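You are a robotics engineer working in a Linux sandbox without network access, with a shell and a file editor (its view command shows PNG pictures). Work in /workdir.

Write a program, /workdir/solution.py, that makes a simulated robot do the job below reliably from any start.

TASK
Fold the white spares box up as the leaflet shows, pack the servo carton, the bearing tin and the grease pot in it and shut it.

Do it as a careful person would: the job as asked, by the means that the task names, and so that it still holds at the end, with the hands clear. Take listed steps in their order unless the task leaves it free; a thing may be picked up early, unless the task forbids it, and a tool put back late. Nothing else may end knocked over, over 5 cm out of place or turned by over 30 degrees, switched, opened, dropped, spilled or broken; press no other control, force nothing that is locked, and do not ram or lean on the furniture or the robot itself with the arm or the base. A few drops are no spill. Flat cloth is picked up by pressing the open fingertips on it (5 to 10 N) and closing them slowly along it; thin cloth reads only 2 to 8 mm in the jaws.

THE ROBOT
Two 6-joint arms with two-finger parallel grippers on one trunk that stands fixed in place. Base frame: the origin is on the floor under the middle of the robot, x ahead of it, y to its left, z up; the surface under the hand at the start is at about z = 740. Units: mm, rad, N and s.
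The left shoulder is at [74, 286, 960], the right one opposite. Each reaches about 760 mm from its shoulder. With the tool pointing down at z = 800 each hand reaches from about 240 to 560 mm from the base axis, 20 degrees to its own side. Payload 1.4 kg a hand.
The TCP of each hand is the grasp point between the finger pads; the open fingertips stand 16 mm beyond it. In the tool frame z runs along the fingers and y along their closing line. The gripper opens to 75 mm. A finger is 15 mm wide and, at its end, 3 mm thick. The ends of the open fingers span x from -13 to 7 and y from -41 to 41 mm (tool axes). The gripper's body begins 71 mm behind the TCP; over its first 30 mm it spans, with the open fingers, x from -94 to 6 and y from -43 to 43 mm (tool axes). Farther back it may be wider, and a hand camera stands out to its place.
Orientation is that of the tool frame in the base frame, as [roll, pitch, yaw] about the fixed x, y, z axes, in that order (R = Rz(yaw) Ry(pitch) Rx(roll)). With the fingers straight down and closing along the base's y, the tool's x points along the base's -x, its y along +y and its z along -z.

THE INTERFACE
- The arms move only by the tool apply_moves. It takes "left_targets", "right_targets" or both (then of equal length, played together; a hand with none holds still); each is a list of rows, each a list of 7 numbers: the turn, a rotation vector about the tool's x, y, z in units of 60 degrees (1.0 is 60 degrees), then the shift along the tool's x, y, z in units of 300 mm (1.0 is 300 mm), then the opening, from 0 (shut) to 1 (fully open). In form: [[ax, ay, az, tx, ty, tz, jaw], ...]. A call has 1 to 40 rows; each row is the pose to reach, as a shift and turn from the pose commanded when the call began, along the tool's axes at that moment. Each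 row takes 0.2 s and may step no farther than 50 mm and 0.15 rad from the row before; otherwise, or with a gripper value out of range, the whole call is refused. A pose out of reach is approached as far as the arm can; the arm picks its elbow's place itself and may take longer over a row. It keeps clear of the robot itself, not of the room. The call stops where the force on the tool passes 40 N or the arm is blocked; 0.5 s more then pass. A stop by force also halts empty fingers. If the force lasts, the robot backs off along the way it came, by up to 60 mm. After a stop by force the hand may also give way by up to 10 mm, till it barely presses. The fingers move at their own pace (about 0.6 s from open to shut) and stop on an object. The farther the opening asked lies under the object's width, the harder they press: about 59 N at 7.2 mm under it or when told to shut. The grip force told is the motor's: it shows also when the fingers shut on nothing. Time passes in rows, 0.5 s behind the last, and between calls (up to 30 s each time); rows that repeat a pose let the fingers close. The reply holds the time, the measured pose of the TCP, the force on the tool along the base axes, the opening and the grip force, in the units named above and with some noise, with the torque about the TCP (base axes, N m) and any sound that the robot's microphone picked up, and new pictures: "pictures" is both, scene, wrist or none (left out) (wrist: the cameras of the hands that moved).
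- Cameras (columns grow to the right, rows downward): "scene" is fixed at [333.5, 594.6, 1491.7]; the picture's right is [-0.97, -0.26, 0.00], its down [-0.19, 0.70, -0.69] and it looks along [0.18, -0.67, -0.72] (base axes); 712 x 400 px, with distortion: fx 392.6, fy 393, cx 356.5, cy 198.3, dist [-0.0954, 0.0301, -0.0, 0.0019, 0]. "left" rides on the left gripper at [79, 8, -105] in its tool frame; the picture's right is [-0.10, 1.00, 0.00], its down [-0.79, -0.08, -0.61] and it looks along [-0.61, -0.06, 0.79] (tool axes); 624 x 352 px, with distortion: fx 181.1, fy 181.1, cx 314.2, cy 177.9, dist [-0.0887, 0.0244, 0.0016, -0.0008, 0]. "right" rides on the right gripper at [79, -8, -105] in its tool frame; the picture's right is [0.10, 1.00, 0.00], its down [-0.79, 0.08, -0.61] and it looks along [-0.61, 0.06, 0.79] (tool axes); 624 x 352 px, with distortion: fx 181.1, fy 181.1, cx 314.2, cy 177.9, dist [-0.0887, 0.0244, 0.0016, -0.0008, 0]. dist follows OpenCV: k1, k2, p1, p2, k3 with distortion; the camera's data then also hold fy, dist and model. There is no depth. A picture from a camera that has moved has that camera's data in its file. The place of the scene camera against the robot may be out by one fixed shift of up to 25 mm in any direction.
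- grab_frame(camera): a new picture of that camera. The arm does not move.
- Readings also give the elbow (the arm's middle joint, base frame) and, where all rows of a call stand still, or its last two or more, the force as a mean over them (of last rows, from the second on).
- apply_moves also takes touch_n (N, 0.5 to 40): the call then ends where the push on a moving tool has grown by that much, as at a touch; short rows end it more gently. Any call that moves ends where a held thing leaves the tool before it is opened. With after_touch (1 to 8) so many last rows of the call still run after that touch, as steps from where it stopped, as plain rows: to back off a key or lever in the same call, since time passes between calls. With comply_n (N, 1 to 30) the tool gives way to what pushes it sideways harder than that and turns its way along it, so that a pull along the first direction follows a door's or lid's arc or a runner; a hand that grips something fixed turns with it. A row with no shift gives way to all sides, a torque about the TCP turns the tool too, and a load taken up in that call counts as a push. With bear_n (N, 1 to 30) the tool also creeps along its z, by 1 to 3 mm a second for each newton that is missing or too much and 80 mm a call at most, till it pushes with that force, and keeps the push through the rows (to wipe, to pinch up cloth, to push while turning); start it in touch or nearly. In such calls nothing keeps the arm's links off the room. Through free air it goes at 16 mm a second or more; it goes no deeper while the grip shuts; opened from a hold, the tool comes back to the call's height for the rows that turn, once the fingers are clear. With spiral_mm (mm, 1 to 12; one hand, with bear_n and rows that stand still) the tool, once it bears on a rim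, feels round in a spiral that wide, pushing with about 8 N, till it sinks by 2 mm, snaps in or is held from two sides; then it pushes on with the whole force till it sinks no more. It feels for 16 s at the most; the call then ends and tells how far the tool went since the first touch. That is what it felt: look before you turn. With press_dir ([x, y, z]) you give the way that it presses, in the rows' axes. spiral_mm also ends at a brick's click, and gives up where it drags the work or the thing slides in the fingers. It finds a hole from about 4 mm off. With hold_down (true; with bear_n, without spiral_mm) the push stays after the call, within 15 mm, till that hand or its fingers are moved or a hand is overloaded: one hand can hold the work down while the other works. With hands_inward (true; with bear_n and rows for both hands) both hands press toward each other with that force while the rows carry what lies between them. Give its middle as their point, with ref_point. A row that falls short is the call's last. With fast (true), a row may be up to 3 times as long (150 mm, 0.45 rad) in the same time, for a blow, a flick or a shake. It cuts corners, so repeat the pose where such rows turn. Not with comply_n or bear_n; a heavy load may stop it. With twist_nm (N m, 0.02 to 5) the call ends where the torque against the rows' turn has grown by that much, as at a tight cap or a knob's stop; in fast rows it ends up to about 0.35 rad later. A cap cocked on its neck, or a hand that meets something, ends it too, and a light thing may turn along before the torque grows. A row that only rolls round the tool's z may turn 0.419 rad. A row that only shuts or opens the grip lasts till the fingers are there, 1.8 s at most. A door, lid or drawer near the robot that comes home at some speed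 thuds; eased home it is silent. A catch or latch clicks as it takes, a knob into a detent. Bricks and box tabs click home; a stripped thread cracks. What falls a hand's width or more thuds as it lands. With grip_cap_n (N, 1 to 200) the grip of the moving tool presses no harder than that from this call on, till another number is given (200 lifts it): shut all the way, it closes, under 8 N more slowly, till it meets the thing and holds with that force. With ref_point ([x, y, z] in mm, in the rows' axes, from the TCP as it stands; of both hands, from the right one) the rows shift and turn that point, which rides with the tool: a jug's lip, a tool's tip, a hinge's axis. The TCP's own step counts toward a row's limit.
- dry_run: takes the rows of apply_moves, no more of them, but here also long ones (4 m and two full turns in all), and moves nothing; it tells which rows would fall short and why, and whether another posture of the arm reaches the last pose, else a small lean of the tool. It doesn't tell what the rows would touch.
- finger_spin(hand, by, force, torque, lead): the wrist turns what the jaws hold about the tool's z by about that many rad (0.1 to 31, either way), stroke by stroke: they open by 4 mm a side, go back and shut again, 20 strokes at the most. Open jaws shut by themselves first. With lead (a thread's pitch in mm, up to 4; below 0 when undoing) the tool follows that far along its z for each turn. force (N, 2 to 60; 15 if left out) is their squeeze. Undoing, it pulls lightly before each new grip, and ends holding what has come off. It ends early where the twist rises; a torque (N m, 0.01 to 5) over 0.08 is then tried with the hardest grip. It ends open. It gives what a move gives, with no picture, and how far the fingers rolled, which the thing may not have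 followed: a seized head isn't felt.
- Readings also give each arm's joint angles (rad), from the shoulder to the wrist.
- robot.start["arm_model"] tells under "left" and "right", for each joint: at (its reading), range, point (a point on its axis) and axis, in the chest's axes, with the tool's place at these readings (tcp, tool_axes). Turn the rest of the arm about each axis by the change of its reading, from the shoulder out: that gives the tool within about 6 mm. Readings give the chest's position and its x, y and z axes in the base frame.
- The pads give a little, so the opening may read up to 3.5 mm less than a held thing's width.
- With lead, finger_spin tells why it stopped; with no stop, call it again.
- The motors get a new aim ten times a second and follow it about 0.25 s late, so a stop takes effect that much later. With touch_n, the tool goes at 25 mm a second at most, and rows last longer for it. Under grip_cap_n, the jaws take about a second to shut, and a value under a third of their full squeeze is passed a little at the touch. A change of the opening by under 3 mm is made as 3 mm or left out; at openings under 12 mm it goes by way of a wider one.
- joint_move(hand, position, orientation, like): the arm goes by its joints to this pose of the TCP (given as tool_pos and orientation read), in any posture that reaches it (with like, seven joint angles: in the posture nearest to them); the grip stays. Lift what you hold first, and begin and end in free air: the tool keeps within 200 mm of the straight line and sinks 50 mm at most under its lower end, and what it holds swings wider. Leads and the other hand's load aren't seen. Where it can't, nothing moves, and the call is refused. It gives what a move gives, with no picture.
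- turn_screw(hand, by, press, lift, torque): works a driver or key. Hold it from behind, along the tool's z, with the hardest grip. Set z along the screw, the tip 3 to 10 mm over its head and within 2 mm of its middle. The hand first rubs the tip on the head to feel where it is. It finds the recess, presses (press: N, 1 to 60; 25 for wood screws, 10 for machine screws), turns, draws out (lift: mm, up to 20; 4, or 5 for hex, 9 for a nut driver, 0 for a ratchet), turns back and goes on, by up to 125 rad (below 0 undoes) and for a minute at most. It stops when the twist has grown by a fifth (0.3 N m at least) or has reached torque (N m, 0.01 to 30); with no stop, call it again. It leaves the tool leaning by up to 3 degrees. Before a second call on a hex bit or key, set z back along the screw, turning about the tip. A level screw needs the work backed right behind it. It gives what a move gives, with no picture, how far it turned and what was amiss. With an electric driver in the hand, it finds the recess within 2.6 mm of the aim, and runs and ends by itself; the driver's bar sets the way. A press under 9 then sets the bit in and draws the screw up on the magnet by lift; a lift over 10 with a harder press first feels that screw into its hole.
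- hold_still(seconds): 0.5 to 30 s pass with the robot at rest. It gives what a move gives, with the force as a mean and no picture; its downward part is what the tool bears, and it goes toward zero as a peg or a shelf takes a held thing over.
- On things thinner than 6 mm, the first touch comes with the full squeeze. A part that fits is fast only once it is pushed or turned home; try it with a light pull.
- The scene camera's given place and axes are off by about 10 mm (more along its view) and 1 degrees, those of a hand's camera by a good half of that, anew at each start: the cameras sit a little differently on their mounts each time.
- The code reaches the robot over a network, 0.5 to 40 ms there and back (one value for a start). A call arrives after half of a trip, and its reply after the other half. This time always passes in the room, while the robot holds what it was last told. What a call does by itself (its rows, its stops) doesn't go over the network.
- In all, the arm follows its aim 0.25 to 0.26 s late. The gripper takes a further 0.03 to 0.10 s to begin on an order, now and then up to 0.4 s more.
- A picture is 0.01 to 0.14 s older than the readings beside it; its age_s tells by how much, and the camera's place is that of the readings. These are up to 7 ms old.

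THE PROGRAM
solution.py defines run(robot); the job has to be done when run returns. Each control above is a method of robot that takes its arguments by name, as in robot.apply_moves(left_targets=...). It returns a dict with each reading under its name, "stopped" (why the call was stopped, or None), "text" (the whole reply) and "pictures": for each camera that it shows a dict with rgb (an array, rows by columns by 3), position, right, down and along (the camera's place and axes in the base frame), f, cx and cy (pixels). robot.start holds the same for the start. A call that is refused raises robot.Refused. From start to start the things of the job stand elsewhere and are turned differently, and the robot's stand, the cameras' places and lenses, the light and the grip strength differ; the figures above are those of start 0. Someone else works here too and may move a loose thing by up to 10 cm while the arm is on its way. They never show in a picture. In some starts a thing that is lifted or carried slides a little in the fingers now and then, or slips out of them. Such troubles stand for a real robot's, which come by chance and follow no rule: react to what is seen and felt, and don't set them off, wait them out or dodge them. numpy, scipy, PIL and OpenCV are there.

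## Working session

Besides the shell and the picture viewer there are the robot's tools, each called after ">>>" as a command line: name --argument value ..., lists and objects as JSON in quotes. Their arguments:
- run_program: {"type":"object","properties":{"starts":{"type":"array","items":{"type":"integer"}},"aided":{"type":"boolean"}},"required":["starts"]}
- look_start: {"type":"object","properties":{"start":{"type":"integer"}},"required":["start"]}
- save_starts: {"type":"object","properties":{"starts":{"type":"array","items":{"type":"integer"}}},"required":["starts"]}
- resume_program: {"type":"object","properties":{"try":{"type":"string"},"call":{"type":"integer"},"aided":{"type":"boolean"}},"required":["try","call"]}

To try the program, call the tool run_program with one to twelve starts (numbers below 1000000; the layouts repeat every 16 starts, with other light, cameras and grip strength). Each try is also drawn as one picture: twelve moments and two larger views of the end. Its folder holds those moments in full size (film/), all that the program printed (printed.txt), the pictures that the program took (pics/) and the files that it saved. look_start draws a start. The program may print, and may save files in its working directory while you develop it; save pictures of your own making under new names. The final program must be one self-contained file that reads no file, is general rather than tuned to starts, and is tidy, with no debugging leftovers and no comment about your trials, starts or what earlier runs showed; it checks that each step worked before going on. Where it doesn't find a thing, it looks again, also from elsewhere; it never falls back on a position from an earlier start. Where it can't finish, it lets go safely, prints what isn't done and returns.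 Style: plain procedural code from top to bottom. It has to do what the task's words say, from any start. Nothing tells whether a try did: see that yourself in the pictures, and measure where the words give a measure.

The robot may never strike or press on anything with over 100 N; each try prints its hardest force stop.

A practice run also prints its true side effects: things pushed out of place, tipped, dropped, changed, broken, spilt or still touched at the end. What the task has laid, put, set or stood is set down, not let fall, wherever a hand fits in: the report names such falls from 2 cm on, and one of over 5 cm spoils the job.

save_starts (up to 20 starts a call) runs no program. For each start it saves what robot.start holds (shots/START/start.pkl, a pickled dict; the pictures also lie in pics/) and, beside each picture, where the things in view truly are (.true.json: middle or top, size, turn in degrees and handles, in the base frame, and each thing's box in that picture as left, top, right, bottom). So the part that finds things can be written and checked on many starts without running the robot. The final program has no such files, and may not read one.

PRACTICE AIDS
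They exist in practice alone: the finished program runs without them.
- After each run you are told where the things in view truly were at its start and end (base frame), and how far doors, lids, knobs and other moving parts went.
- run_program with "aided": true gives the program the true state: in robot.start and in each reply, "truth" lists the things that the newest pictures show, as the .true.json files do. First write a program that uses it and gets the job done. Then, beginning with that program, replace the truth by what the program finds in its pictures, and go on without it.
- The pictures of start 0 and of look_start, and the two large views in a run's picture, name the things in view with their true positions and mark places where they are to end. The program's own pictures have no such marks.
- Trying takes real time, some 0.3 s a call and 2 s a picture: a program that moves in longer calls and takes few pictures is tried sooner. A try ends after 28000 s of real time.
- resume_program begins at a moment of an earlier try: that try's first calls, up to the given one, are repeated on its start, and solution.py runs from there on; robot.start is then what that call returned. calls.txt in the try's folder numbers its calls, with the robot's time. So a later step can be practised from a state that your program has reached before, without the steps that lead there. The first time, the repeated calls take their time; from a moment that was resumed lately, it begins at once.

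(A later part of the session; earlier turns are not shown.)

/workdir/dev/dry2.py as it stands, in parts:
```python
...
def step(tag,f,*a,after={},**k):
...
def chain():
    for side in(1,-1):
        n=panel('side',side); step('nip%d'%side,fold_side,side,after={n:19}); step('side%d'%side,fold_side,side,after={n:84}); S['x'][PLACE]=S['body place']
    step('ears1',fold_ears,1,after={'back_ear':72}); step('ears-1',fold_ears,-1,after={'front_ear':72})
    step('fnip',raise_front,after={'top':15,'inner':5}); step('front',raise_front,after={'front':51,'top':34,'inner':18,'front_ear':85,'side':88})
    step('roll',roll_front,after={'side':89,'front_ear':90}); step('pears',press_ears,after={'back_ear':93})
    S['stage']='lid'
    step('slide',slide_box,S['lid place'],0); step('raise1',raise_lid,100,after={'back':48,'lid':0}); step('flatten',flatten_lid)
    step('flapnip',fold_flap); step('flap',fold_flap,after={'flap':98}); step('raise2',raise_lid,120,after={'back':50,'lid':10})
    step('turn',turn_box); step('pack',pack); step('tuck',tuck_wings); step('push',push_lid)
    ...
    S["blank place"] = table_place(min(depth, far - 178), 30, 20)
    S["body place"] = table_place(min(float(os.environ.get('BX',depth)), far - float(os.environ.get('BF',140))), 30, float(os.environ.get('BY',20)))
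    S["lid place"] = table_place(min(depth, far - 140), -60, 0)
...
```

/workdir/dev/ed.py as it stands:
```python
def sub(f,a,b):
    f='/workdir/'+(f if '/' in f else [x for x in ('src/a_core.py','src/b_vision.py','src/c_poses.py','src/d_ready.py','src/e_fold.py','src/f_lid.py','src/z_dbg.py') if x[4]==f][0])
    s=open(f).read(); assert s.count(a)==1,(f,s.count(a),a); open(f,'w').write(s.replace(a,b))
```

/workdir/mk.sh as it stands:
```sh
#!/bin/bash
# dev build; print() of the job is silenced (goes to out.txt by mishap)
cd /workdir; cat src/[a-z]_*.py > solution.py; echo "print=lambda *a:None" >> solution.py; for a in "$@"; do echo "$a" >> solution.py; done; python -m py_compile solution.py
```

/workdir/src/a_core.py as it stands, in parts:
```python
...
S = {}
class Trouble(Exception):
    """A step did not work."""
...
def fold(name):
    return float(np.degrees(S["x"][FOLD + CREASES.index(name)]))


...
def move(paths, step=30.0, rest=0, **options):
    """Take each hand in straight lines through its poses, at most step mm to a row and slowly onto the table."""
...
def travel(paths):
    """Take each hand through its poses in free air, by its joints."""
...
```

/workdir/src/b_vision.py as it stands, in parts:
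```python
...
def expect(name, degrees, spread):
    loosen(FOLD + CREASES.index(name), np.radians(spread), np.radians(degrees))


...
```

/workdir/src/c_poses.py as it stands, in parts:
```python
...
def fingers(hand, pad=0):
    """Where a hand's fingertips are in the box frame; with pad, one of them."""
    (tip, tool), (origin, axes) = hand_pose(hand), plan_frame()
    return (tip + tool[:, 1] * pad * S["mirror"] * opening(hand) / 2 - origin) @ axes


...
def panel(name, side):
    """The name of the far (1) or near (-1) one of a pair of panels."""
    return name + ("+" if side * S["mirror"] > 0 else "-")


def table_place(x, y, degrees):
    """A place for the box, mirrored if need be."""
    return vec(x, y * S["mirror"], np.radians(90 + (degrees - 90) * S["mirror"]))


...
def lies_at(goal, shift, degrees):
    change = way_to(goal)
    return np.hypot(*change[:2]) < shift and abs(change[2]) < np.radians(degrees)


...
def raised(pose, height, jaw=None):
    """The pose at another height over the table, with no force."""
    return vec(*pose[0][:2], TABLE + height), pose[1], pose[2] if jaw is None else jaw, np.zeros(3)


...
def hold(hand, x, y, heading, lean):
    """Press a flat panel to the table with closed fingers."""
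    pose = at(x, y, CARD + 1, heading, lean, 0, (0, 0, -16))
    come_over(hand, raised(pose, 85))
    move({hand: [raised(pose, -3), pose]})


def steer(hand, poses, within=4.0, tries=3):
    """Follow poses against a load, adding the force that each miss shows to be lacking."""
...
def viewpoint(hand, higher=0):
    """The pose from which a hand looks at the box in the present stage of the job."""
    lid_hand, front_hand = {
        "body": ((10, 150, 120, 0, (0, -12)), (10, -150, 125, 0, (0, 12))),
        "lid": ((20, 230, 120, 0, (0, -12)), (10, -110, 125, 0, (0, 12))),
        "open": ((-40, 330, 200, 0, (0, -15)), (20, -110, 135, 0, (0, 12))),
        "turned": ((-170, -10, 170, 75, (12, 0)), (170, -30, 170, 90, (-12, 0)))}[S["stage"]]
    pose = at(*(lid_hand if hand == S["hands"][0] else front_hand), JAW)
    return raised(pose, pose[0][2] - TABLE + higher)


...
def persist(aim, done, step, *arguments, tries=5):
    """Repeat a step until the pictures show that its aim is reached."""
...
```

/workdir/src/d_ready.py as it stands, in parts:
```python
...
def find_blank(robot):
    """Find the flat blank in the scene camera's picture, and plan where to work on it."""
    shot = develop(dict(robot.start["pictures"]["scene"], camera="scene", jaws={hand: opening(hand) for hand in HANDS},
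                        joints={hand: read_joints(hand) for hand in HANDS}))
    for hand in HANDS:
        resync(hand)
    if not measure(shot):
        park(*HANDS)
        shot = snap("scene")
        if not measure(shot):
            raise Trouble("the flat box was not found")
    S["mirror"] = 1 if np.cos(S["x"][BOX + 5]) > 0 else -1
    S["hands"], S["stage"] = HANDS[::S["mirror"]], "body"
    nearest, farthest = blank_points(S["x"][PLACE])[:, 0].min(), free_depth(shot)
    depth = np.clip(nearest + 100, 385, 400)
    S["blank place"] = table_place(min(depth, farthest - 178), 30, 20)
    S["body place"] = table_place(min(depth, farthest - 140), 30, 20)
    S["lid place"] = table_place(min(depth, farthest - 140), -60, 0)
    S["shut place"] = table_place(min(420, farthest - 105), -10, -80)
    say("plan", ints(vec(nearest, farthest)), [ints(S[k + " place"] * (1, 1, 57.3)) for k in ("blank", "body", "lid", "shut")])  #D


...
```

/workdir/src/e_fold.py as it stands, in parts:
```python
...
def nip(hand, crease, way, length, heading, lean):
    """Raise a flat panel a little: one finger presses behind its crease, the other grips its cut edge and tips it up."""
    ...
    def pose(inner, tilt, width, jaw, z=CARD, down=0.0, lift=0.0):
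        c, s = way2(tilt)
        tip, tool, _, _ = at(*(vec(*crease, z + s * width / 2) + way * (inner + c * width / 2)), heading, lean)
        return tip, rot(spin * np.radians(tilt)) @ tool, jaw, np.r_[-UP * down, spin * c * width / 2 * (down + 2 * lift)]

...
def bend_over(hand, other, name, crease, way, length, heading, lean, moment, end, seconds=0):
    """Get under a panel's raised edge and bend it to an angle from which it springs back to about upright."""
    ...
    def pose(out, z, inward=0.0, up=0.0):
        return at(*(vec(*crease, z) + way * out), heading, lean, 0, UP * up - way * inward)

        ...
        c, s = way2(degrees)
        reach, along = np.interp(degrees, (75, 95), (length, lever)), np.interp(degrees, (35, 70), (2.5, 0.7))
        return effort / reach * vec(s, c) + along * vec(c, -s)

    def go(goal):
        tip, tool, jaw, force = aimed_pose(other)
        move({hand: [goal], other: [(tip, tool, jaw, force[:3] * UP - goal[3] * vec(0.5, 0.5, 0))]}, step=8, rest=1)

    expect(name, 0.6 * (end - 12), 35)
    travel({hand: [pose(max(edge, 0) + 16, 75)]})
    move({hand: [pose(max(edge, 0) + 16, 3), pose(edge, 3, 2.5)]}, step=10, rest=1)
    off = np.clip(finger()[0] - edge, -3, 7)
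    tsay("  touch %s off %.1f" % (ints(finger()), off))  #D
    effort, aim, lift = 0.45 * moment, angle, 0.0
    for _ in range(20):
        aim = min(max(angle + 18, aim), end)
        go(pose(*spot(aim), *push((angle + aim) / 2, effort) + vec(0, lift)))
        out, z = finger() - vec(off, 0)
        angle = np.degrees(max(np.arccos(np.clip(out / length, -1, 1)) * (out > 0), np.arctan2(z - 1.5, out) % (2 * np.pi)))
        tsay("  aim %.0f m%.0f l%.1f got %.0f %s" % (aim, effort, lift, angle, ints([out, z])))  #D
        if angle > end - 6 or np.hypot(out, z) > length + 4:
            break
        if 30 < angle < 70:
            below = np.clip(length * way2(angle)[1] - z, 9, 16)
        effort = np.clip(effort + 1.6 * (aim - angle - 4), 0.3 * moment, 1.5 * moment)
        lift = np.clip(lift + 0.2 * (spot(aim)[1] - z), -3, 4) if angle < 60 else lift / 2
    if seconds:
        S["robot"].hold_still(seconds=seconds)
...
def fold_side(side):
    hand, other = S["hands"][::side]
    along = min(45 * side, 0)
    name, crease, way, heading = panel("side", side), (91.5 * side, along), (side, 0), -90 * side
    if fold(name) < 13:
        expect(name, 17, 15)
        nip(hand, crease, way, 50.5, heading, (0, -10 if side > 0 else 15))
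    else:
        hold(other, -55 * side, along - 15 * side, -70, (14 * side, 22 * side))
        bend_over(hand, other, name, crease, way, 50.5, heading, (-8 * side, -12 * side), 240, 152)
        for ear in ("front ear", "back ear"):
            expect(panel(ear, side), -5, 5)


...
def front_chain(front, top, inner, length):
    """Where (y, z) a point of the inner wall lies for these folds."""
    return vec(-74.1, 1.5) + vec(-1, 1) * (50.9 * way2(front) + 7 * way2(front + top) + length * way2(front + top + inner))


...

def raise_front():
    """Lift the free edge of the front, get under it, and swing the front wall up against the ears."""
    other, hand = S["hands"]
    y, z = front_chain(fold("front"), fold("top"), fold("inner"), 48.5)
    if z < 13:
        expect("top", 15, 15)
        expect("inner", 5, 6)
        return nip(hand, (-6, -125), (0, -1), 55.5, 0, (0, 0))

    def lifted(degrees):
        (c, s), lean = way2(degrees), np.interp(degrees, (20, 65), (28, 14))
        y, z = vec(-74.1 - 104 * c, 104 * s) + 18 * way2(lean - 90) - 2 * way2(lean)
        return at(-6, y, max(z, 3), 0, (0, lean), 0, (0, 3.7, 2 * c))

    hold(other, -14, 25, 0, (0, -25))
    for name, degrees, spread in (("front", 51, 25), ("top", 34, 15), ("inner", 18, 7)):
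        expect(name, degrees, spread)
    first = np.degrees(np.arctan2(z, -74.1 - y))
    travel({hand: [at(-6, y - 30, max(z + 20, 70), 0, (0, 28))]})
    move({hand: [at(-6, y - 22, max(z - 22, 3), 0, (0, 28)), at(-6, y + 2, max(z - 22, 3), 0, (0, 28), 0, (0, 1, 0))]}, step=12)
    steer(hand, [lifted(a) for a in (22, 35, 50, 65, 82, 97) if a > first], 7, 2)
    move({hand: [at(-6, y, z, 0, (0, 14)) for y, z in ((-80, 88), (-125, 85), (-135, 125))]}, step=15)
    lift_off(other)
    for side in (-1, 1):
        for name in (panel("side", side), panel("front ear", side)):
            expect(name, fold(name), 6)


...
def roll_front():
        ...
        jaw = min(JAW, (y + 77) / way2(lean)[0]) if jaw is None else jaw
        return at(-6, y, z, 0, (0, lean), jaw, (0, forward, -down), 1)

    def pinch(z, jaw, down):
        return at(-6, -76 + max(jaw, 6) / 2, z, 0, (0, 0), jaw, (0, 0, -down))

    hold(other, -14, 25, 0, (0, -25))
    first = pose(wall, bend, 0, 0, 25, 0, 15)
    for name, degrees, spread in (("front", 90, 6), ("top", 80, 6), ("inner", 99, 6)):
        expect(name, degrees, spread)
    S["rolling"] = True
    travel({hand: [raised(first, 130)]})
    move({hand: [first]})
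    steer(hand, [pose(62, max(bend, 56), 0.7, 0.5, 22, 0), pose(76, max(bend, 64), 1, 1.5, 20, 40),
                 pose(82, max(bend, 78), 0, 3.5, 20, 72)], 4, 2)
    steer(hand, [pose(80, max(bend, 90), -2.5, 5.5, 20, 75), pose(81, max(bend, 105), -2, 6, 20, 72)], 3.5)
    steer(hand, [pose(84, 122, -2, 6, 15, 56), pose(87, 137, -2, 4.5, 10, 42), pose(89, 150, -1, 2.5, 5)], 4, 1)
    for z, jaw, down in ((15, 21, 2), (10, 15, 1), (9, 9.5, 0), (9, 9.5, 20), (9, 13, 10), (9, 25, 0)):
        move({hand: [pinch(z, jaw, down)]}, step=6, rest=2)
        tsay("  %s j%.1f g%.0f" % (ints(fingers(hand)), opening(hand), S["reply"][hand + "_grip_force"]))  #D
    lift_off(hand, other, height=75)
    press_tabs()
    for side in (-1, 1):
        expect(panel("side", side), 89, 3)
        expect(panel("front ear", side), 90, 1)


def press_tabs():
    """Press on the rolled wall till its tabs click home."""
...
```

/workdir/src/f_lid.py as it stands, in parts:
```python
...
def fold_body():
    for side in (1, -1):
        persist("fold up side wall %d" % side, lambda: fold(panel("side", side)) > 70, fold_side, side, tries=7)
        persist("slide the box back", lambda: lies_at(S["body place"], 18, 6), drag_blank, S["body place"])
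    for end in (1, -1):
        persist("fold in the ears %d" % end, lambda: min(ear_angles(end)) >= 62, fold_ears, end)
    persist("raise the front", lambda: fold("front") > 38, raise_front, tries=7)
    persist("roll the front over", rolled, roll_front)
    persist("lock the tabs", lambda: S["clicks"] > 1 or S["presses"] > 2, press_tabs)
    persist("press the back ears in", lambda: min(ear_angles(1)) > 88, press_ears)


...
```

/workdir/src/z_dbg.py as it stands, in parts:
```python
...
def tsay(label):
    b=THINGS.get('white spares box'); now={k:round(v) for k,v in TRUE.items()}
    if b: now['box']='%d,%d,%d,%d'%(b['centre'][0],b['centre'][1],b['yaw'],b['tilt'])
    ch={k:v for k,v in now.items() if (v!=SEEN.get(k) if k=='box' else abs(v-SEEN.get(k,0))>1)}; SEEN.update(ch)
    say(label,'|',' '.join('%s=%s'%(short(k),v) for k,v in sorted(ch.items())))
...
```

View /workdir/pics/a.png

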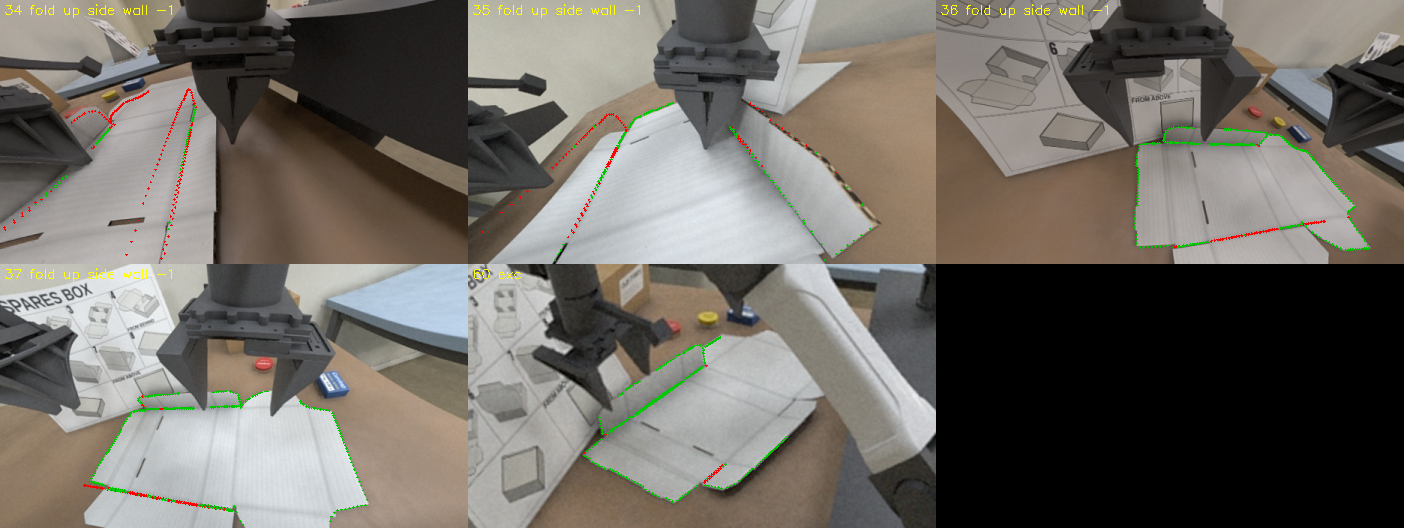

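```bash
cd /workdir/dev
python - <<'EOF'
from ed import sub
sub('e','''    along = min(45 * side, 0)
    name, crease, way, heading = panel("side", side), (91.5 * side, along), (side, 0), -90 * side
''','''    name, crease, way = panel("side", side), (91.5 * side, min(52 * side, 0)), (side, 0)
''')
sub('e','nip(hand, crease, way, 50.5, heading, (0, -10 if side > 0 else 15))','nip(hand, crease, way, 50.5, -90 * side, (0, -10 if side > 0 else 15))')
sub('e','hold(other, -55 * side, along - 15 * side, -70,','hold(other, -55 * side, crease[1] - 15 * side, -70,')
sub('e','bend_over(hand, other, name, crease, way, 50.5, heading, (-8 * side, -12 * side), 240, 152)','bend_over(hand, other, name, crease, way, 50.5, -90 if side > 0 else 82, (-8 * side, -12 * side), 270, 165, 3)')
sub('e','''    expect(name, 0.6 * (end - 12), 35)
    travel({hand: [pose(max(edge, 0) + 16, 75)]})
    move({hand: [pose(max(edge, 0) + 16, 3), pose(edge, 3, 2.5)]}, step=10, rest=1)
''','''    travel({hand: [pose(max(edge, 0) + 13, 75)]})
    move({hand: [pose(max(edge, 0) + 13, 3), pose(edge, 3, 2.5)]}, step=10, rest=1)
    expect(name, angle, 30)
''')
sub('e','''        tsay("  aim %.0f m%.0f''','''        expect(name, max(fold(name), 0.65 * (min(angle, end) - 12)), 0)
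        tsay("  aim %.0f m%.0f''')
sub('e','''def raise_front():
    """Lift the free edge of the front, get under it, and swing the front wall up against the ears."""
    other, hand = S["hands"]
    y, z = front_chain(fold("front"), fold("top"), fold("inner"), 48.5)
    if z < 13:
        expect("top", 15, 15)
        expect("inner", 5, 6)
        return nip(hand, (-6, -125), (0, -1), 55.5, 0, (0, 0))
''','''def front_edge():
    return front_chain(fold("front"), fold("top"), fold("inner"), 48.5)


def lift_front_edge():
    expect("top", 5, 4)
    expect("inner", 15, 15)
    nip(S["hands"][1], (-25, -125), (0, -1), 55.5, 0, (0, 0))


def raise_front():
    """Get under the free edge of the front, and swing the front wall up against the ears."""
    other, hand = S["hands"]
    y, z = front_edge()
    if z < 13:
        return lift_front_edge()
''')
sub('e','(("front", 51, 25), ("top", 34, 15), ("inner", 18, 7))','(("front", 43, 25), ("top", 10, 7), ("inner", fold("inner"), 12))')
sub('e','''    for name, degrees, spread in (("front", 90, 6), ("top", 80, 6), ("inner", 99, 6)):
        expect(name, degrees, spread)
    S["rolling"] = True
    travel({hand: [raised(first, 130)]})
    move({hand: [first]})
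    steer(hand, [pose(62, max(bend, 56), 0.7, 0.5, 22, 0), pose(76, max(bend, 64), 1, 1.5, 20, 40),
                 pose(82, max(bend, 78), 0, 3.5, 20, 72)], 4, 2)
    steer(hand, [pose(80, max(bend, 90), -2.5, 5.5, 20, 75), pose(81, max(bend, 105), -2, 6, 20, 72)], 3.5)
    steer(hand, [pose(84, 122, -2, 6, 15, 56), pose(87, 137, -2, 4.5, 10, 42), pose(89, 150, -1, 2.5, 5)], 4, 1)
''','''    travel({hand: [raised(first, 130)]})
    move({hand: [first]})
    for name, spread in (("front", 12), ("top", 8), ("inner", 25)):
        expect(name, fold(name) + spread / 2, spread)
    steer(hand, [pose(66, bend + 5, 1.8, 0, 22, 0), pose(90, bend + 14, 3.4, 1.1, 22, 0)], 6, 2)
    steer(hand, [pose(96, max(bend + 22, 53), 4, 4, 20, 20), pose(96, max(bend + 26, 69), 3.3, 5.9, 20, 45),
                 pose(95, max(bend + 28, 85), 2, 7, 20, 70)], 4)
    steer(hand, [pose(88, 92, -1, 6.5, 20, 75), pose(82, 99, -2.3, 6, 20, 75), pose(81, 108, -2, 6, 20, 72)], 3.5)
    steer(hand, [pose(84, 122, -2, 6, 15, 56), pose(87, 137, -2, 4.5, 10, 42), pose(89, 150, -1, 2.5, 5)], 4, 1)
    if fingers(hand, 1)[2] > 32:
        raise Trouble("the inner wall did not go down")
''')
sub('e','''    press_tabs()
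    for side in (-1, 1):
        expect(panel("side", side), 89, 3)''','''    press_tabs()
    for name, degrees in (("front", 90), ("top", 80), ("inner", 99)):
        expect(name, degrees, 0)
    for side in (-1, 1):
        expect(panel("side", side), 89, 3)''')
sub('c','"body": ((10, 150, 120, 0, (0, -12)), (10, -150, 125, 0, (0, 12)))','"body": ((-35, 150, 125, 0, (0, -12)), (-35, -150, 130, 0, (0, 12)))')
sub('f','''    for end in (1, -1):
        persist("fold in''','''    persist("lift the edge of the front", lambda: front_edge()[1] > 14, lift_front_edge, tries=6)
    for end in (1, -1):
        persist("fold in''')
sub('f','lies_at(S["body place"], 18, 6)','lies_at(S["body place"], 14, 6)')
sub('d','''    S["body place"] = table_place(min(depth, farthest - 140), 30, 20)''','''    S["body place"] = table_place(min(396, farthest - 143), 30, 20)''')
sub('dev/dry2.py',"""min(float(os.environ.get('BX',depth)), far - float(os.environ.get('BF',140)))""","""min(float(os.environ.get('BX',396)), far - float(os.environ.get('BF',143)))""")
sub('dev/dry2.py',"""    step('ears1',fold_ears,1,after={'back_ear':72}); step('ears-1',fold_ears,-1,after={'front_ear':72})
    step('fnip',raise_front,after={'top':15,'inner':5}); step('front',raise_front,after={'front':51,'top':34,'inner':18,""","""    step('fnip',lift_front_edge,after={'top':5,'inner':17})
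    step('ears1',fold_ears,1,after={'back_ear':72}); step('ears-1',fold_ears,-1,after={'front_ear':72})
    step('front',raise_front,after={'front':42,'top':9,'inner':20,""")
EOF
for l in "1 650 200" "-1 510 150"; do echo "--- $l"; python dry2.py $l nip side ears fnip front roll 2>&1 | cut -c1-250 | grep -v 'obs *[0-9]*s $'; done
```

```text
--- 1 650 200
nip1         16s 
side1        32s lean=-5(l@bend_over:59<fold_side:95)
nip-1        16s beam=21(C:rbox)
side-1       31s beam=24(C:rbox)
fnip         14s 
ears1        36s arms=34(fback/body@fold_ear:126<fold_ears:145) beam=27(C:lbox)
ears-1       39s arms=35(body/fback@fold_ear:126<fold_ears:145) l:back ear+=-4(fback@hold:125<fold_ears:142) lean=-5(r@fold_ear:126<fold_ears:145)
front        21s 
roll         41s arms=31(j5/j5@lift_off:86<roll_front:228) r:inner=-10(fback@steer:133<roll_front:222) r:tab+=-11(fback@steer:133<roll_front:221)
--- -1 510 150
nip1         16s 
side1        32s beam=11(C:lcam@hold:125<fold_side:94)
nip-1        16s beam=-4(C:lbox@nip:26<fold_side:92)
side-1       31s beam=-4(C:lbox@bend_over:60<fold_side:95)
fnip         14s 
ears1        36s arms=34(body/fback@fold_ear:126<fold_ears:145) beam=-1(C:rbox@fold_ear:117<fold_ears:145)
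ears-1       39s arms=34(fback/body@fold_ear:126<fold_ears:145) far=-505(ltip) r:back ear-=-4(fback@hold:125<fold_ears:142)
front        21s far=-503(lj5)
roll         41s arms=29(j5/j5@lift_off:86<roll_front:228) l:inner=-10(fback@steer:133<roll_front:222) l:tab-=-11(fback@steer:133<roll_front:221)
```

```bash
cd /workdir; ./mk.sh
```

```text
(no output)
```

>>> run_program --starts '[0,3,6,1]' --aided true

```text
start 0: the program ran to its end; ended at 474 s after 289 calls; force stops 0; side effects: none; picture: runs/054_start0/film.png
truly, at the start (base frame, mm): white spares box middle [419.0, -33.0, 741.0], turned 28.0 degrees; servo carton middle [520.0, -328.0, 750.0], turned 93.0 degrees; white spares box inside top [418.0, -31.0, 743.0], turned 28.0 degrees; bearing tin middle [435.0, -281.0, 749.0], turned -64.0 degrees; grease pot middle [580.0, -243.0, 750.0], turned -107.0 degrees; white spares box left back ear middle [269.0, -1.0, 741.0], turned to 0.0 degrees (shut 90.0, open 0.0); white spares box left lid wing middle [231.0, 90.0, 741.0], turned to 0.0 degrees (shut 90.0, open 0.0); white spares box back wall middle [372.0, 55.0, 741.0], turned to -0.0 degrees (shut 90.0, open 0.0); white spares box lid middle [326.0, 138.0, 741.0], turned to -0.0 degrees (shut 90.0, open 0.0); white spares box left front ear middle [364.0, -177.0, 741.0], turned to -0.0 degrees (shut 90.0, open 0.0); white spares box left side middle [316.0, -89.0, 741.0], turned to 0.0 degrees (shut 90.0, open 0.0); white spares box lid flap middle [284.0, 217.0, 741.0], turned to 0.0 degrees (shut 90.0, open 0.0); white spares box right lid wing middle [418.0, 191.0, 741.0], turned to 0.0 degrees (shut 90.0, open 0.0); white spares box right back ear middle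 [475.0, 110.0, 741.0], turned to 0.0 degrees (shut 90.0, open 0.0); white spares box wall top middle [480.0, -146.0, 741.0], turned to -0.0 degrees (shut 90.0, open 0.0); white spares box inner wall middle [494.0, -171.0, 741.0], turned to -0.0 degrees (shut 90.0, open 0.0)
truly, at the end (base frame, mm): white spares box middle [423.0, 19.0, 741.0], turned 14.0 degrees; servo carton middle [486.0, -387.0, 750.0], turned 99.0 degrees; white spares box inside top [422.0, 20.0, 743.0], turned 14.0 degrees; bearing tin middle [429.0, -340.0, 749.0], turned -73.0 degrees; grease pot middle [499.0, -401.0, 771.0], turned -94.0 degrees; white spares box inner wall middle [461.0, -131.0, 752.0], turned to 22.6 degrees (shut 90.0, open 0.0); white spares box left back ear middle [343.0, 78.0, 766.0], turned to 76.8 degrees (shut 90.0, open 0.0); white spares box left front ear middle [341.0, -99.0, 768.0], turned to -36.8 degrees (shut 90.0, open 0.0); white spares box wall top middle [454.0, -106.0, 742.0], turned to 1.9 degrees (shut 90.0, open 0.0); white spares box lid middle [375.0, 207.0, 742.0], turned to -0.1 degrees (shut 90.0, open 0.0); white spares box back wall middle [398.0, 115.0, 742.0], turned to 0.1 degrees (shut 90.0, open 0.0); white spares box front wall middle [447.0, -78.0, 742.0], turned to 0.2 degrees (shut 90.0, open 0.0); white spares box left lid wing middle [271.0, 184.0, 742.0], turned to 0.0 degrees (shut 90.0, open 0.0); white spares box right back ear middle [468.0, 113.0, 769.0], turned to 71.1 degrees (shut 90.0, open 0.0); white spares box right front ear middle [540.0, -55.0, 767.0], turned to -3.3 degrees (shut 90.0, open 0.0); white spares box lid flap middle [353.0, 294.0, 742.0], turned to 0.1 degrees (shut 90.0, open 0.0)
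truly, parts that move: white spares box left back ear turns from 90 (shut) to 0 (open) degrees: 0 at the start, -70.9 to 151.6 on the way, 76.8 at the end; white spares box left lid wing turns from 90 (shut) to 0 (open) degrees: 0 at the start, 0 to 0 on the way, 0 at the end; white spares box back wall turns from 90 (shut) to 0 (open) degrees: -0 at the start, -0 to 0.2 on the way, 0.1 at the end; white spares box lid turns from 90 (shut) to 0 (open) degrees: -0 at the start, -0.2 to -0 on the way, -0.1 at the end; white spares box left front ear turns from 90 (shut) to 0 (open) degrees: -0 at the start, -70.9 to 0.2 on the way, -36.8 at the end; white spares box left side turns from 90 (shut) to 0 (open) degrees: 0 at the start, 0 to 158.7 on the way, 91.7 at the end; white spares box lid flap turns from 90 (shut) to 0 (open) degrees: 0 at the start, 0 to 0.1 on the way, 0.1 at the end; white spares box right lid wing turns from 90 (shut) to 0 (open) degrees: 0 at the start, 0 to 0.2 on the way, 0.2 at the end

start 3: the program ran to its end; ended at 837 s after 532 calls; force stops 0; side effects: none; picture: runs/054_start3/film.png
truly, at the start (base frame, mm): white spares box middle [337.0, 188.0, 741.0], turned -174.0 degrees; servo carton middle [273.0, -190.0, 750.0], turned -175.0 degrees; white spares box inside top [337.0, 186.0, 743.0], turned -174.0 degrees; bearing tin middle [467.0, -204.0, 749.0], turned 70.0 degrees; grease pot middle [190.0, -85.0, 750.0], turned 11.0 degrees; white spares box lid flap middle [369.0, -94.0, 741.0], turned to 0.0 degrees (shut 90.0, open 0.0); white spares box right lid wing middle [253.0, -20.0, 741.0], turned to 0.0 degrees (shut 90.0, open 0.0); white spares box lid middle [358.0, -5.0, 741.0],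 turned to 0.0 degrees (shut 90.0, open 0.0); white spares box back wall middle [348.0, 89.0, 741.0], turned to -0.0 degrees (shut 90.0, open 0.0); white spares box right side middle [220.0, 175.0, 741.0], turned to 0.0 degrees (shut 90.0, open 0.0); white spares box right back ear middle [231.0, 76.0, 741.0], turned to 0.0 degrees (shut 90.0, open 0.0); white spares box front wall middle [325.0, 287.0, 741.0], turned to -0.0 degrees (shut 90.0, open 0.0); white spares box right front ear middle [209.0, 274.0, 741.0], turned to -0.0 degrees (shut 90.0, open 0.0); white spares box left side middle [453.0, 201.0, 741.0], turned to 0.0 degrees (shut 90.0, open 0.0); white spares box left lid wing middle [464.0, 4.0, 741.0], turned to 0.0 degrees (shut 90.0, open 0.0); white spares box wall top middle [322.0, 316.0, 741.0], turned to -0.0 degrees (shut 90.0, open 0.0)
truly, at the end (base frame, mm): white spares box middle [373.0, -78.0, 742.0], turned 161.0 degrees; servo carton middle [406.0, -385.0, 750.0], turned 177.0 degrees; white spares box inside top [372.0, -80.0, 743.0], turned 161.0 degrees; bearing tin middle [531.0, -278.0, 749.0], turned 59.0 degrees; grease pot middle [469.0, -335.0, 750.0], turned 6.0 degrees; white spares box inner wall middle [420.0, 57.0, 776.0], turned to 36.8 degrees (shut 90.0, open 0.0); white spares box right front ear middle [330.0, 20.0, 774.0], turned to 73.6 degrees (shut 90.0, open 0.0); white spares box wall top middle [415.0, 42.0, 754.0], turned to 8.5 degrees (shut 90.0, open 0.0); white spares box right back ear middle [281.0, -125.0, 774.0], turned to 83.7 degrees (shut 90.0, open 0.0); white spares box lid middle [309.0, -262.0, 742.0], turned to -0.0 degrees (shut 90.0, open 0.0); white spares box front wall middle [405.0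, 15.0, 747.0], turned to 12.6 degrees (shut 90.0, open 0.0); white spares box back wall middle [340.0, -173.0, 742.0], turned to -0.1 degrees (shut 90.0, open 0.0); white spares box right lid wing middle [208.0, -230.0, 742.0], turned to 0.2 degrees (shut 90.0, open 0.0); white spares box left front ear middle [466.0, -27.0, 774.0], turned to 73.9 degrees (shut 90.0, open 0.0); white spares box left back ear middle [415.0, -178.0, 774.0], turned to 71.0 degrees (shut 90.0, open 0.0); white spares box lid flap middle [280.0, -347.0, 742.0], turned to 0.1 degrees (shut 90.0, open 0.0)
truly, parts that move: white spares box lid flap turns from 90 (shut) to 0 (open) degrees: 0 at the start, 0 to 0.2 on the way, 0.1 at the end; white spares box right lid wing turns from 90 (shut) to 0 (open) degrees: 0 at the start, 0 to 0.4 on the way, 0.2 at the end; white spares box lid turns from 90 (shut) to 0 (open) degrees: 0 at the start, -0.2 to 1.8 on the way, -0 at the end; white spares box back wall turns from 90 (shut) to 0 (open) degrees: -0 at the start, -0.6 to 1.9 on the way, -0.1 at the end; white spares box right side turns from 90 (shut) to 0 (open) degrees: 0 at the start, 0 to 142.4 on the way, 72.6 at the end; white spares box right back ear turns from 90 (shut) to 0 (open) degrees: 0 at the start, -17.3 to 164.2 on the way, 83.7 at the end; white spares box front wall turns from 90 (shut) to 0 (open) degrees: -0 at the start, -1.8 to 90.3 on the way, 12.6 at the end; white spares box right front ear turns from 90 (shut) to 0 (open) degrees: -0 at the start, -17.3 to 144.4 on the way, 73.6 at the end

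start 6: the program ran to its end; ended at 461 s after 284 calls; force stops 0; side effects: none; picture: runs/054_start6/film.png
truly, at the start (base frame, mm): white spares box middle [469.0, 227.0, 741.0], turned 27.0 degrees; servo carton middle [378.0, -34.0, 750.0], turned 97.0 degrees; white spares box inside top [469.0, 229.0, 743.0], turned 27.0 degrees; bearing tin middle [579.0, -124.0, 749.0], turned -90.0 degrees; grease pot middle [514.0, -204.0, 750.0], turned -162.0 degrees; white spares box left side middle [365.0, 175.0, 741.0], turned to 0.0 degrees (shut 90.0, open 0.0); white spares box left back ear middle [320.0, 264.0, 741.0], turned to 0.0 degrees (shut 90.0, open 0.0); white spares box left front ear middle [410.0, 85.0, 741.0], turned to -0.0 degrees (shut 90.0, open 0.0); white spares box left lid wing middle [286.0, 356.0, 741.0], turned to 0.0 degrees (shut 90.0, open 0.0); white spares box back wall middle [425.0, 316.0, 741.0], turned to -0.0 degrees (shut 90.0, open 0.0); white spares box front wall middle [514.0, 138.0, 741.0], turned to -0.0 degrees (shut 90.0, open 0.0); white spares box wall top middle [527.0, 112.0, 741.0], turned to -0.0 degrees (shut 90.0, open 0.0); white spares box inner wall middle [540.0, 87.0, 741.0], turned to -0.0 degrees (shut 90.0, open 0.0); white spares box lid middle [382.0, 401.0, 741.0], turned to 0.0 degrees (shut 90.0, open 0.0); white spares box right side middle [574.0, 280.0, 741.0], turned to 0.0 degrees (shut 90.0, open 0.0); white spares box right back ear middle [529.0, 368.0, 741.0], turned to 0.0 degrees (shut 90.0, open 0.0)
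truly, at the end (base frame, mm): white spares box middle [411.0, 42.0, 741.0], turned 17.0 degrees; servo carton middle [362.0, -313.0, 750.0], turned -4.0 degrees; white spares box inside top [411.0, 43.0, 743.0], turned 17.0 degrees; bearing tin middle [461.0, -314.0, 749.0], turned -109.0 degrees; grease pot middle [527.0, -266.0, 750.0], turned -169.0 degrees; white spares box inner wall middle [456.0, -107.0, 753.0], turned to 19.6 degrees (shut 90.0, open 0.0); white spares box left back ear middle [330.0, 95.0, 766.0], turned to 83.2 degrees (shut 90.0, open 0.0); white spares box wall top middle [448.0, -82.0, 742.0], turned to 5.2 degrees (shut 90.0, open 0.0); white spares box left front ear middle [335.0, -80.0, 768.0], turned to -35.9 degrees (shut 90.0, open 0.0); white spares box lid middle [356.0, 228.0, 742.0], turned to -0.1 degrees (shut 90.0, open 0.0); white spares box front wall middle [440.0, -54.0, 742.0], turned to 0.3 degrees (shut 90.0, open 0.0); white spares box back wall middle [383.0, 137.0, 742.0], turned to 0.1 degrees (shut 90.0, open 0.0); white spares box left lid wing middle [253.0, 200.0, 742.0], turned to 0.3 degrees (shut 90.0, open 0.0); white spares box right back ear middle [453.0, 135.0, 770.0], turned to 75.5 degrees (shut 90.0, open 0.0); white spares box right front ear middle [531.0, -27.0, 767.0], turned to -2.3 degrees (shut 90.0, open 0.0); white spares box left side middle [324.0, 16.0, 767.0], turned to 91.8 degrees (shut 90.0, open 0.0)
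truly, parts that move: white spares box left side turns from 90 (shut) to 0 (open) degrees: 0 at the start, 0 to 158.5 on the way, 91.8 at the end; white spares box left back ear turns from 90 (shut) to 0 (open) degrees: 0 at the start, -70.2 to 162 on the way, 83.2 at the end; white spares box left front ear turns from 90 (shut) to 0 (open) degrees: -0 at the start, -70.2 to 1.4 on the way, -35.9 at the end; white spares box left lid wing turns from 90 (shut) to 0 (open) degrees: 0 at the start, 0 to 0.4 on the way, 0.3 at the end; white spares box back wall turns from 90 (shut) to 0 (open) degrees: -0 at the start, -0.1 to 0.2 on the way, 0.1 at the end; white spares box front wall turns from 90 (shut) to 0 (open) degrees: -0 at the start, -1 to 1.3 on the way, 0.3 at the end; white spares box wall top turns from 90 (shut) to 0 (open) degrees: -0 at the start, -0.1 to 21.5 on the way, 5.2 at the end; white spares box inner wall turns from 90 (shut) to 0 (open) degrees: -0 at the start, -0 to 41.9 on the way, 19.6 at the end

start 1: the program ran to its end; ended at 768 s after 480 calls; force stops 0; side effects: none; picture: runs/054_start1/film.png
truly, at the start (base frame, mm): white spares box middle [431.0, 132.0, 741.0], turned 1.0 degrees; servo carton middle [405.0, -156.0, 750.0], turned 145.0 degrees; white spares box inside top [431.0, 134.0, 743.0], turned 1.0 degrees; bearing tin middle [570.0, -155.0, 749.0], turned 97.0 degrees; grease pot middle [615.0, -75.0, 750.0], turned -112.0 degrees; white spares box left side middle [314.0, 129.0, 741.0], turned to -0.0 degrees (shut 90.0, open 0.0); white spares box left front ear middle [316.0, 29.0, 741.0], turned to -0.0 degrees (shut 90.0, open 0.0); white spares box left back ear middle [311.0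, 228.0, 741.0], turned to 0.0 degrees (shut 90.0, open 0.0); white spares box inner wall middle [435.0, -25.0, 741.0], turned to -0.0 degrees (shut 90.0, open 0.0); white spares box front wall middle [433.0, 32.0, 741.0], turned to -0.0 degrees (shut 90.0, open 0.0); white spares box back wall middle [428.0, 232.0, 741.0], turned to -0.0 degrees (shut 90.0, open 0.0); white spares box wall top middle [434.0, 3.0, 741.0], turned to -0.0 degrees (shut 90.0, open 0.0); white spares box left lid wing middle [319.0, 327.0, 741.0], turned to 0.0 degrees (shut 90.0, open 0.0); white spares box right side middle [548.0, 135.0, 741.0], turned to 0.0 degrees (shut 90.0, open 0.0); white spares box lid middle [426.0, 326.0, 741.0], turned to -0.0 degrees (shut 90.0, open 0.0); white spares box right front ear middle [550.0, 35.0, 741.0], turned to -0.0 degrees (shut 90.0, open 0.0)
truly, at the end (base frame, mm): white spares box middle [401.0, 102.0, 741.0], turned 15.0 degrees; servo carton middle [403.0, -303.0, 750.0], turned 179.0 degrees; white spares box inside top [401.0, 104.0, 743.0], turned 15.0 degrees; bearing tin middle [551.0, -249.0, 749.0], turned 87.0 degrees; grease pot middle [493.0, -299.0, 750.0], turned -135.0 degrees; white spares box left back ear middle [315.0, 156.0, 773.0], turned to 83.1 degrees (shut 90.0, open 0.0); white spares box inner wall middle [436.0, -25.0, 791.0], turned to 43.6 degrees (shut 90.0, open 0.0); white spares box back wall middle [375.0, 199.0, 742.0], turned to 0.1 degrees (shut 90.0, open 0.0); white spares box wall top middle [434.0, -17.0, 764.0], turned to 8.0 degrees (shut 90.0, open 0.0); white spares box right back ear middle [448.0, 197.0, 772.0], turned to 74.1 degrees (shut 90.0, open 0.0); white spares box left side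 middle [307.0, 77.0, 766.0], turned to 76.5 degrees (shut 90.0, open 0.0); white spares box lid middle [351.0, 290.0, 742.0], turned to -0.1 degrees (shut 90.0, open 0.0); white spares box left front ear middle [355.0, 7.0, 773.0], turned to 72.2 degrees (shut 90.0, open 0.0); white spares box front wall middle [427.0, 8.0, 752.0], turned to 24.3 degrees (shut 90.0, open 0.0); white spares box left lid wing middle [247.0, 265.0, 742.0], turned to 0.0 degrees (shut 90.0, open 0.0); white spares box right front ear middle [489.0, 45.0, 772.0], turned to 75.8 degrees (shut 90.0, open 0.0)
truly, parts that move: white spares box left side turns from 90 (shut) to 0 (open) degrees: -0 at the start, -0 to 146.8 on the way, 76.5 at the end; white spares box left front ear turns from 90 (shut) to 0 (open) degrees: -0 at the start, -27.9 to 142.3 on the way, 72.2 at the end; white spares box left back ear turns from 90 (shut) to 0 (open) degrees: 0 at the start, -27.9 to 163.5 on the way, 83.1 at the end; white spares box inner wall turns from 90 (shut) to 0 (open) degrees: -0 at the start, -3.3 to 90.3 on the way, 43.6 at the end; white spares box front wall turns from 90 (shut) to 0 (open) degrees: -0 at the start, -2.1 to 91 on the way, 24.3 at the end; white spares box back wall turns from 90 (shut) to 0 (open) degrees: -0 at the start, -0.6 to 2.5 on the way, 0.1 at the end; white spares box wall top turns from 90 (shut) to 0 (open) degrees: -0 at the start, -0.1 to 20.6 on the way, 8 at the end; white spares box left lid wing turns from 90 (shut) to 0 (open) degrees: 0 at the start, 0 to 0.1 on the way, 0 at the end
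```

```bash
cd /workdir; cat runs/054_start0/out.txt | grep -v "^  measure\|aim " | cut -c1-150 | head -70
```

```text
plan 203,652 ['385,30,20', '396,30,20', '385,-60,0', '420,-10,-80']
gauge 4,15,2 at 423,-18,30
  seen grease pot 588,-224 err -4,-2  e1.7
  seen bearing tin 446,-267 err -3,-1  e0.8
  seen servo carton 534,-310 err -1,-1 1 e2.2
  seen bearing tin 450,-266 err 1,-1  e0.2
  grasp bearing tin 46.9 2.3 -3,-1,-2
  seen grease pot 574,-223 err -18,-1  e0.6
!! stopped stopped in row 6 (right hand): the held thing left the tool; the commanded pose is now the
  grasp grease pot 0.0 3.3 -2,0,-1
TROUBLE the fingers did not get the grease pot [('put_aside', 1281), ('carry_part', 1247)] | box=419,-33,28,0
  seen grease pot 649,-212 err 39,6  e3.6
  seen bearing tin 471,-323 err 26,1  e2.1
  seen servo carton 535,-310 err 0,-1 0 e2.6
  seen grease pot 614,-216 err 4,2  e0.9
  seen grease pot 612,-214 err 2,4  e1.1
  grasp grease pot 37.4 4.2 1,0,0
  seen grease pot 525,-392 err 8,-9  e3.0
  seen bearing tin 442,-324 err -3,0  e0.9
  seen servo carton 501,-370 err -2,0 0 e4.3
gauge -1,16,2 at 388,27,23
OBS t150 553/618 err -1,0,0  | box=389,11,21,0
CK ready 80
  shut w67.2 in-14.7 F3,-2,21 | box=390,11,21,0
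  up w55.6 | box=387,11,20,0 S+=15
OBS t171 534/620 err -1,2,1  | box=386,9,20,0
  shut w64.8 in-14.3 F1,-1,21 | box=387,10,20,0
  up w47.6 | box=380,9,20,0 S+=48
OBS t192 515/607 err -1,1,0  | box=376,7,20,0 S+=22
  touch 53,5 off 5.2 | box=378,13,20,0 S+=25
OBS t244 539/663 err -1,-1,0  | BE+=-3 box=378,12,20,0 FE+=-3 S+=84
CK fold up side wall 1 134
OBS t254 550/665 err -1,0,0  | box=400,16,19,0
CK slide the box back 141
  shut w60.5 in-9.7 F-2,1,31 | box=398,16,18,0
  up w55.6 | S-=40
OBS t275 535/668 err 0,-1,1  | S-=16
  touch 49,5 off 1.1 | 
OBS t326 520/741 err 0,1,0 FE-+37 BE-+34 VIS! | BE-=-37 FE-=-37 S-=93
CK fold up side wall -1 184
CK slide the box back 184
  shut w69.6 in-11.3 F-1,-1,30 | box=399,14,19,0
  up w59.1 | I=33 T=15
OBS t344 624/793 err 0,0,0 T+4 I-6 | box=398,15,19,0 I=12 T=1
  shut w67.9 in-10.5 F-1,-1,29 | box=399,13,19,0
  up w52.5 | box=399,14,19,0 I=51 T=10
OBS t362 624/791 err 0,0,1 T+3 I-4 | box=398,16,18,0 I=23 T=2
CK lift the edge of the front 206
  twisted | BE-=57 box=398,17,18,0 S-=88
  twisted | BE+=52 BE-=77 S+=86 S-=92
OBS t405 629/834 err -1,-1,1 T+3 I-4 | BE+=84
CK fold in the ears 1 231
TROUBLE the right hand does not reach [ 327. -101.  825.] [('fold_ears', 1463), ('fold_ear', 1433)] | box=404,16,18,0 S+=92
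OBS t419 601/853 err -1,2,1 FE-+132 T+3 I-4 VIS! | BE+=82 box=403,17,17,0 S+=85
TROUBLE the right hand does not reach [329. -98. 825.] [('fold_ears', 1463), ('fold_ear', 1433)] | box=409,18,17,0 S+=92
OBS t432 587/855 err -1,1,0 FE-+132 VIS! | BE+=79 box=408,19,17,0 S+=85
TROUBLE the right hand does not reach [332. -96. 825.] [('fold_ears', 1463), ('fold_ear', 1433)] | box=414,18,16,0 S+=91
OBS t445 597/858 err -2,1,1 FE-+132 VIS! | BE+=76 box=414,19,16,0 S+=84
TROUBLE the right hand does not reach [336. -95. 825.] [('fold_ears', 1463), ('fold_ear', 1433)] | box=418,18,16,0 S+=90
OBS t459 598/863 err -1,1,1 FE-+132 VIS! | BE+=74 box=418,19,15,0 S+=84
TROUBLE the right hand does not reach [338. -93. 825.] [('fold_ears', 1463), ('fold_ear', 1433)] | box=423,17,15,0 S+=90
OBS t473 603/852 err -2,1,1 FE-+132 VIS! | BE+=71 box=423,19,14,0 S+=84
EXC Trouble('could not fold in the ears -1') [('job', 1905), ('fold_body', 1811), ('persist', 1062)]
at exc | 
END wall 929 cpu 69 clock 473 B=0 BE+=71 BE-=76 flap=0 F=0 FE+=-3 FE-=-36 I=22 lid=0 S+=84 S-=91 T=1 W+=0 W-=0
```

```bash
cd /workdir; for s in 1 3; do echo == $s; awk '/CK fold in the ears -1/{f=1} f' runs/054_start$s/out.txt | cut -c1-130 | head -42; done
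```

```text
== 1
CK fold in the ears -1 229
  miss 3,-7,-5 F0,4,2 j0 | box=406,49,20,0 F=3 I=40 T=13
  miss 2,-7,-4 F0,3,1 j0 | 
  miss 2,-3,4 F1,2,0 j0 | F=10 T=15
  miss 2,1,6 F1,1,1 j0 | F=21 I=42
  miss -1,3,0 F1,1,2 j0 | BE+=80 F=38 FE+=78 FE-=74 S+=84 S-=80
  miss -5,1,-7 F1,2,1 j0 | F=55 FE+=83 FE-=79 I=45 S-=77 T=17
  miss -5,-1,-6 F0,2,-1 j0 | F=57
  miss -4,-3,0 F0,2,-3 j0 | F=71 FE+=86 FE-=84 I=52 T=19
OBS t432 601/848 err 1,0,1  | F=33 FE+=76 FE-=72 I=26 T=8
  miss 0,-16,-4 F0,4,1 j0 | box=407,47,20,0 F=46 FE+=78 FE-=74 I=28 S+=81
  miss -1,-10,-3 F0,1,1 j0 | F=43 FE-=72
  miss 0,4,2 F0,0,0 j0 | F=47 FE-=74 S-=75
  miss 1,8,3 F0,0,0 j0 | F=62 FE+=82 FE-=80 I=34 S+=78 T=11
  miss -1,2,-1 F0,1,0 j0 | F=66 FE-=82
  miss 0,2,-1 F0,2,0 j0 | F=82 FE+=88 FE-=87
OBS t455 614/965 err 0,0,1  | F=39 FE+=76 FE-=72 I=26 T=8
CK raise the front 261
  miss 1,-3,4 F0,2,0 j0 | BE+=78 box=408,46,20,0 F=69 FE+=84 FE-=83 I=30 T=10
  miss 0,-5,-2 F0,3,0 j0 | F=91 FE+=92 FE-=93 I=36 T=12
  miss -1,-11,-4 F0,4,-4 j20 | I=48 T=14
  miss -1,-10,-3 F0,2,-4 j20 | I=50 S-=77
  miss -2,-8,-2 F0,1,-4 j20 | F=89 FE-=91 T=16
  miss -3,-11,-10 F-1,-1,-6 j44 | F=74 FE+=85 FE-=85 I=76 T=20
  miss -2,-11,-10 F-1,-2,-7 j44 | 
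  miss -2,-11,-9 F0,-1,-8 j44 | I=78
  miss -3,-30,-29 F0,-2,-10 j69 | I=82 S-=79 T=18
  miss -2,-30,-28 F0,-1,-11 j69 | 
  miss -2,-30,-28 F0,-1,-11 j69 | I=84
  miss -2,-38,-31 F0,-1,-6 j74 | box=408,45,20,0 S+=80
  miss -3,-38,-31 F0,-4,-10 j74 | F=72 I=86
  miss -3,-37,-30 F0,-4,-10 j74 | 
  miss 12,39,28 F0,-5,-10 j75 | F=29 FE+=76 FE-=73 I=51 S-=82 T=7
  miss 8,18,29 F1,-1,-6 j75 | 
  miss 3,10,15 F1,0,-2 j75 | F=31
  miss 3,9,10 F0,0,-1 j72 | F=34
  miss 2,9,10 F0,0,-1 j72 | 
  miss 2,9,10 F0,0,-1 j72 | 
  miss 9,20,21 F0,-2,-6 j55 | F=38 S-=80
  miss 9,18,4 F0,0,-1 j41 | F=56 FE+=80 FE-=79 I=27 S+=78 S-=77 T=4
  miss 8,6,-7 F1,3,0 j34 | F=77 FE+=86 FE-=86 I=2 T=2
  -13,-81,22 j33.6 g51 | box=408,46,20,0 F=67 FE+=83 FE-=83 I=16 T=5
== 3
CK fold in the ears -1 261
  miss 1,-10,-5 F0,4,2 j0 | box=386,-48,161,0 F=4 I=40 T=14
  miss 0,-10,-5 F0,2,1 j0 | 
  miss 0,-1,3 F0,1,0 j0 | F=10 I=38
  miss 0,3,3 F0,0,1 j0 | F=19 I=42 T=17
  miss 0,5,1 F0,1,1 j0 | F=35 FE-=76 S-=83
  miss -1,3,-4 F0,2,1 j0 | BE-=79 F=51 FE+=77 FE-=79 I=48 S+=77 S-=80 T=19
  miss 2,-8,0 F0,2,-1 j0 | F=20 FE+=74 FE-=74 I=25 T=7
  miss 1,-7,-1 F0,1,-1 j0 | 
OBS t463 592/849 err -1,0,0  | 
  miss 1,-14,-5 F0,4,1 j0 | box=386,-46,161,0 F=42 I=31 T=11
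  miss -1,-8,-6 F0,2,1 j0 | F=38
  miss -1,4,3 F0,1,-1 j0 | F=42 I=33 T=13
  miss -1,5,-1 F0,1,-1 j0 | F=56 FE+=78 FE-=79 I=41 S+=75 S-=77 T=16
  miss -1,1,0 F0,2,-2 j0 | F=76 FE+=85 FE-=86 I=43
OBS t486 628/960 err 0,-1,0 I-3 | F=35 FE+=74 FE-=74 I=26 T=9
  miss 0,-15,-3 F0,4,1 j0 | BE-=77 box=386,-45,161,0 F=61 FE+=80 FE-=80 I=28
  miss -1,-9,-3 F0,1,1 j0 | F=57 FE+=78
  miss -2,5,-2 F0,0,0 j0 | F=63 FE+=80 I=31 T=12
  miss -2,4,-1 F0,1,-1 j0 | F=79 FE+=86 FE-=86 I=36 T=14
OBS t507 594/965 err 0,0,0  | F=38 FE+=74 FE-=74 I=26 T=9
CK raise the front 305
  miss 1,-5,-1 F0,2,0 j0 | box=387,-43,161,0 F=68 FE+=82 FE-=83 I=32 S-=75 T=12
  miss 0,-5,-3 F0,3,-1 j0 | F=89 FE+=93 FE-=92 I=37 T=14
  miss -1,-15,-5 F0,4,-4 j20 | FE+=95 FE-=94 I=49 S-=77 T=18
  miss -2,-13,-4 F0,2,-4 j20 | FE+=93 FE-=92 I=51
  miss -2,-7,-2 F0,0,-4 j20 | F=83 FE+=88 FE-=88 I=56 T=21
  miss -2,-8,-12 F-1,-2,-5 j45 | F=65 FE+=82 FE-=82 I=76 S+=77 T=23
  miss -2,-9,-12 F0,-1,-8 j45 | I=78
  miss -2,-9,-12 F0,-1,-9 j45 | T=21
  miss -2,-28,-31 F0,-1,-11 j69 | I=81
  miss -2,-28,-31 F0,0,-11 j69 | 
  miss -2,-28,-31 F1,0,-12 j69 | I=83 T=19
  miss -2,-35,-33 F0,-1,-6 j74 | F=63 I=85 S+=79 S-=79
  miss 11,35,29 F1,-3,-11 j75 | F=17 FE+=74 FE-=74 I=50 S+=82 S-=82 T=9
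  miss 10,20,26 F1,1,-6 j75 | F=19
  miss 6,9,12 F1,0,-2 j75 | F=35
  miss 6,8,11 F1,0,-2 j75 | 
  miss 5,9,11 F1,0,-1 j75 | 
  miss 5,8,7 F1,0,-1 j72 | 
  miss 5,8,7 F1,0,-2 j72 | 
  miss 3,7,8 F1,0,-2 j72 | F=37
```

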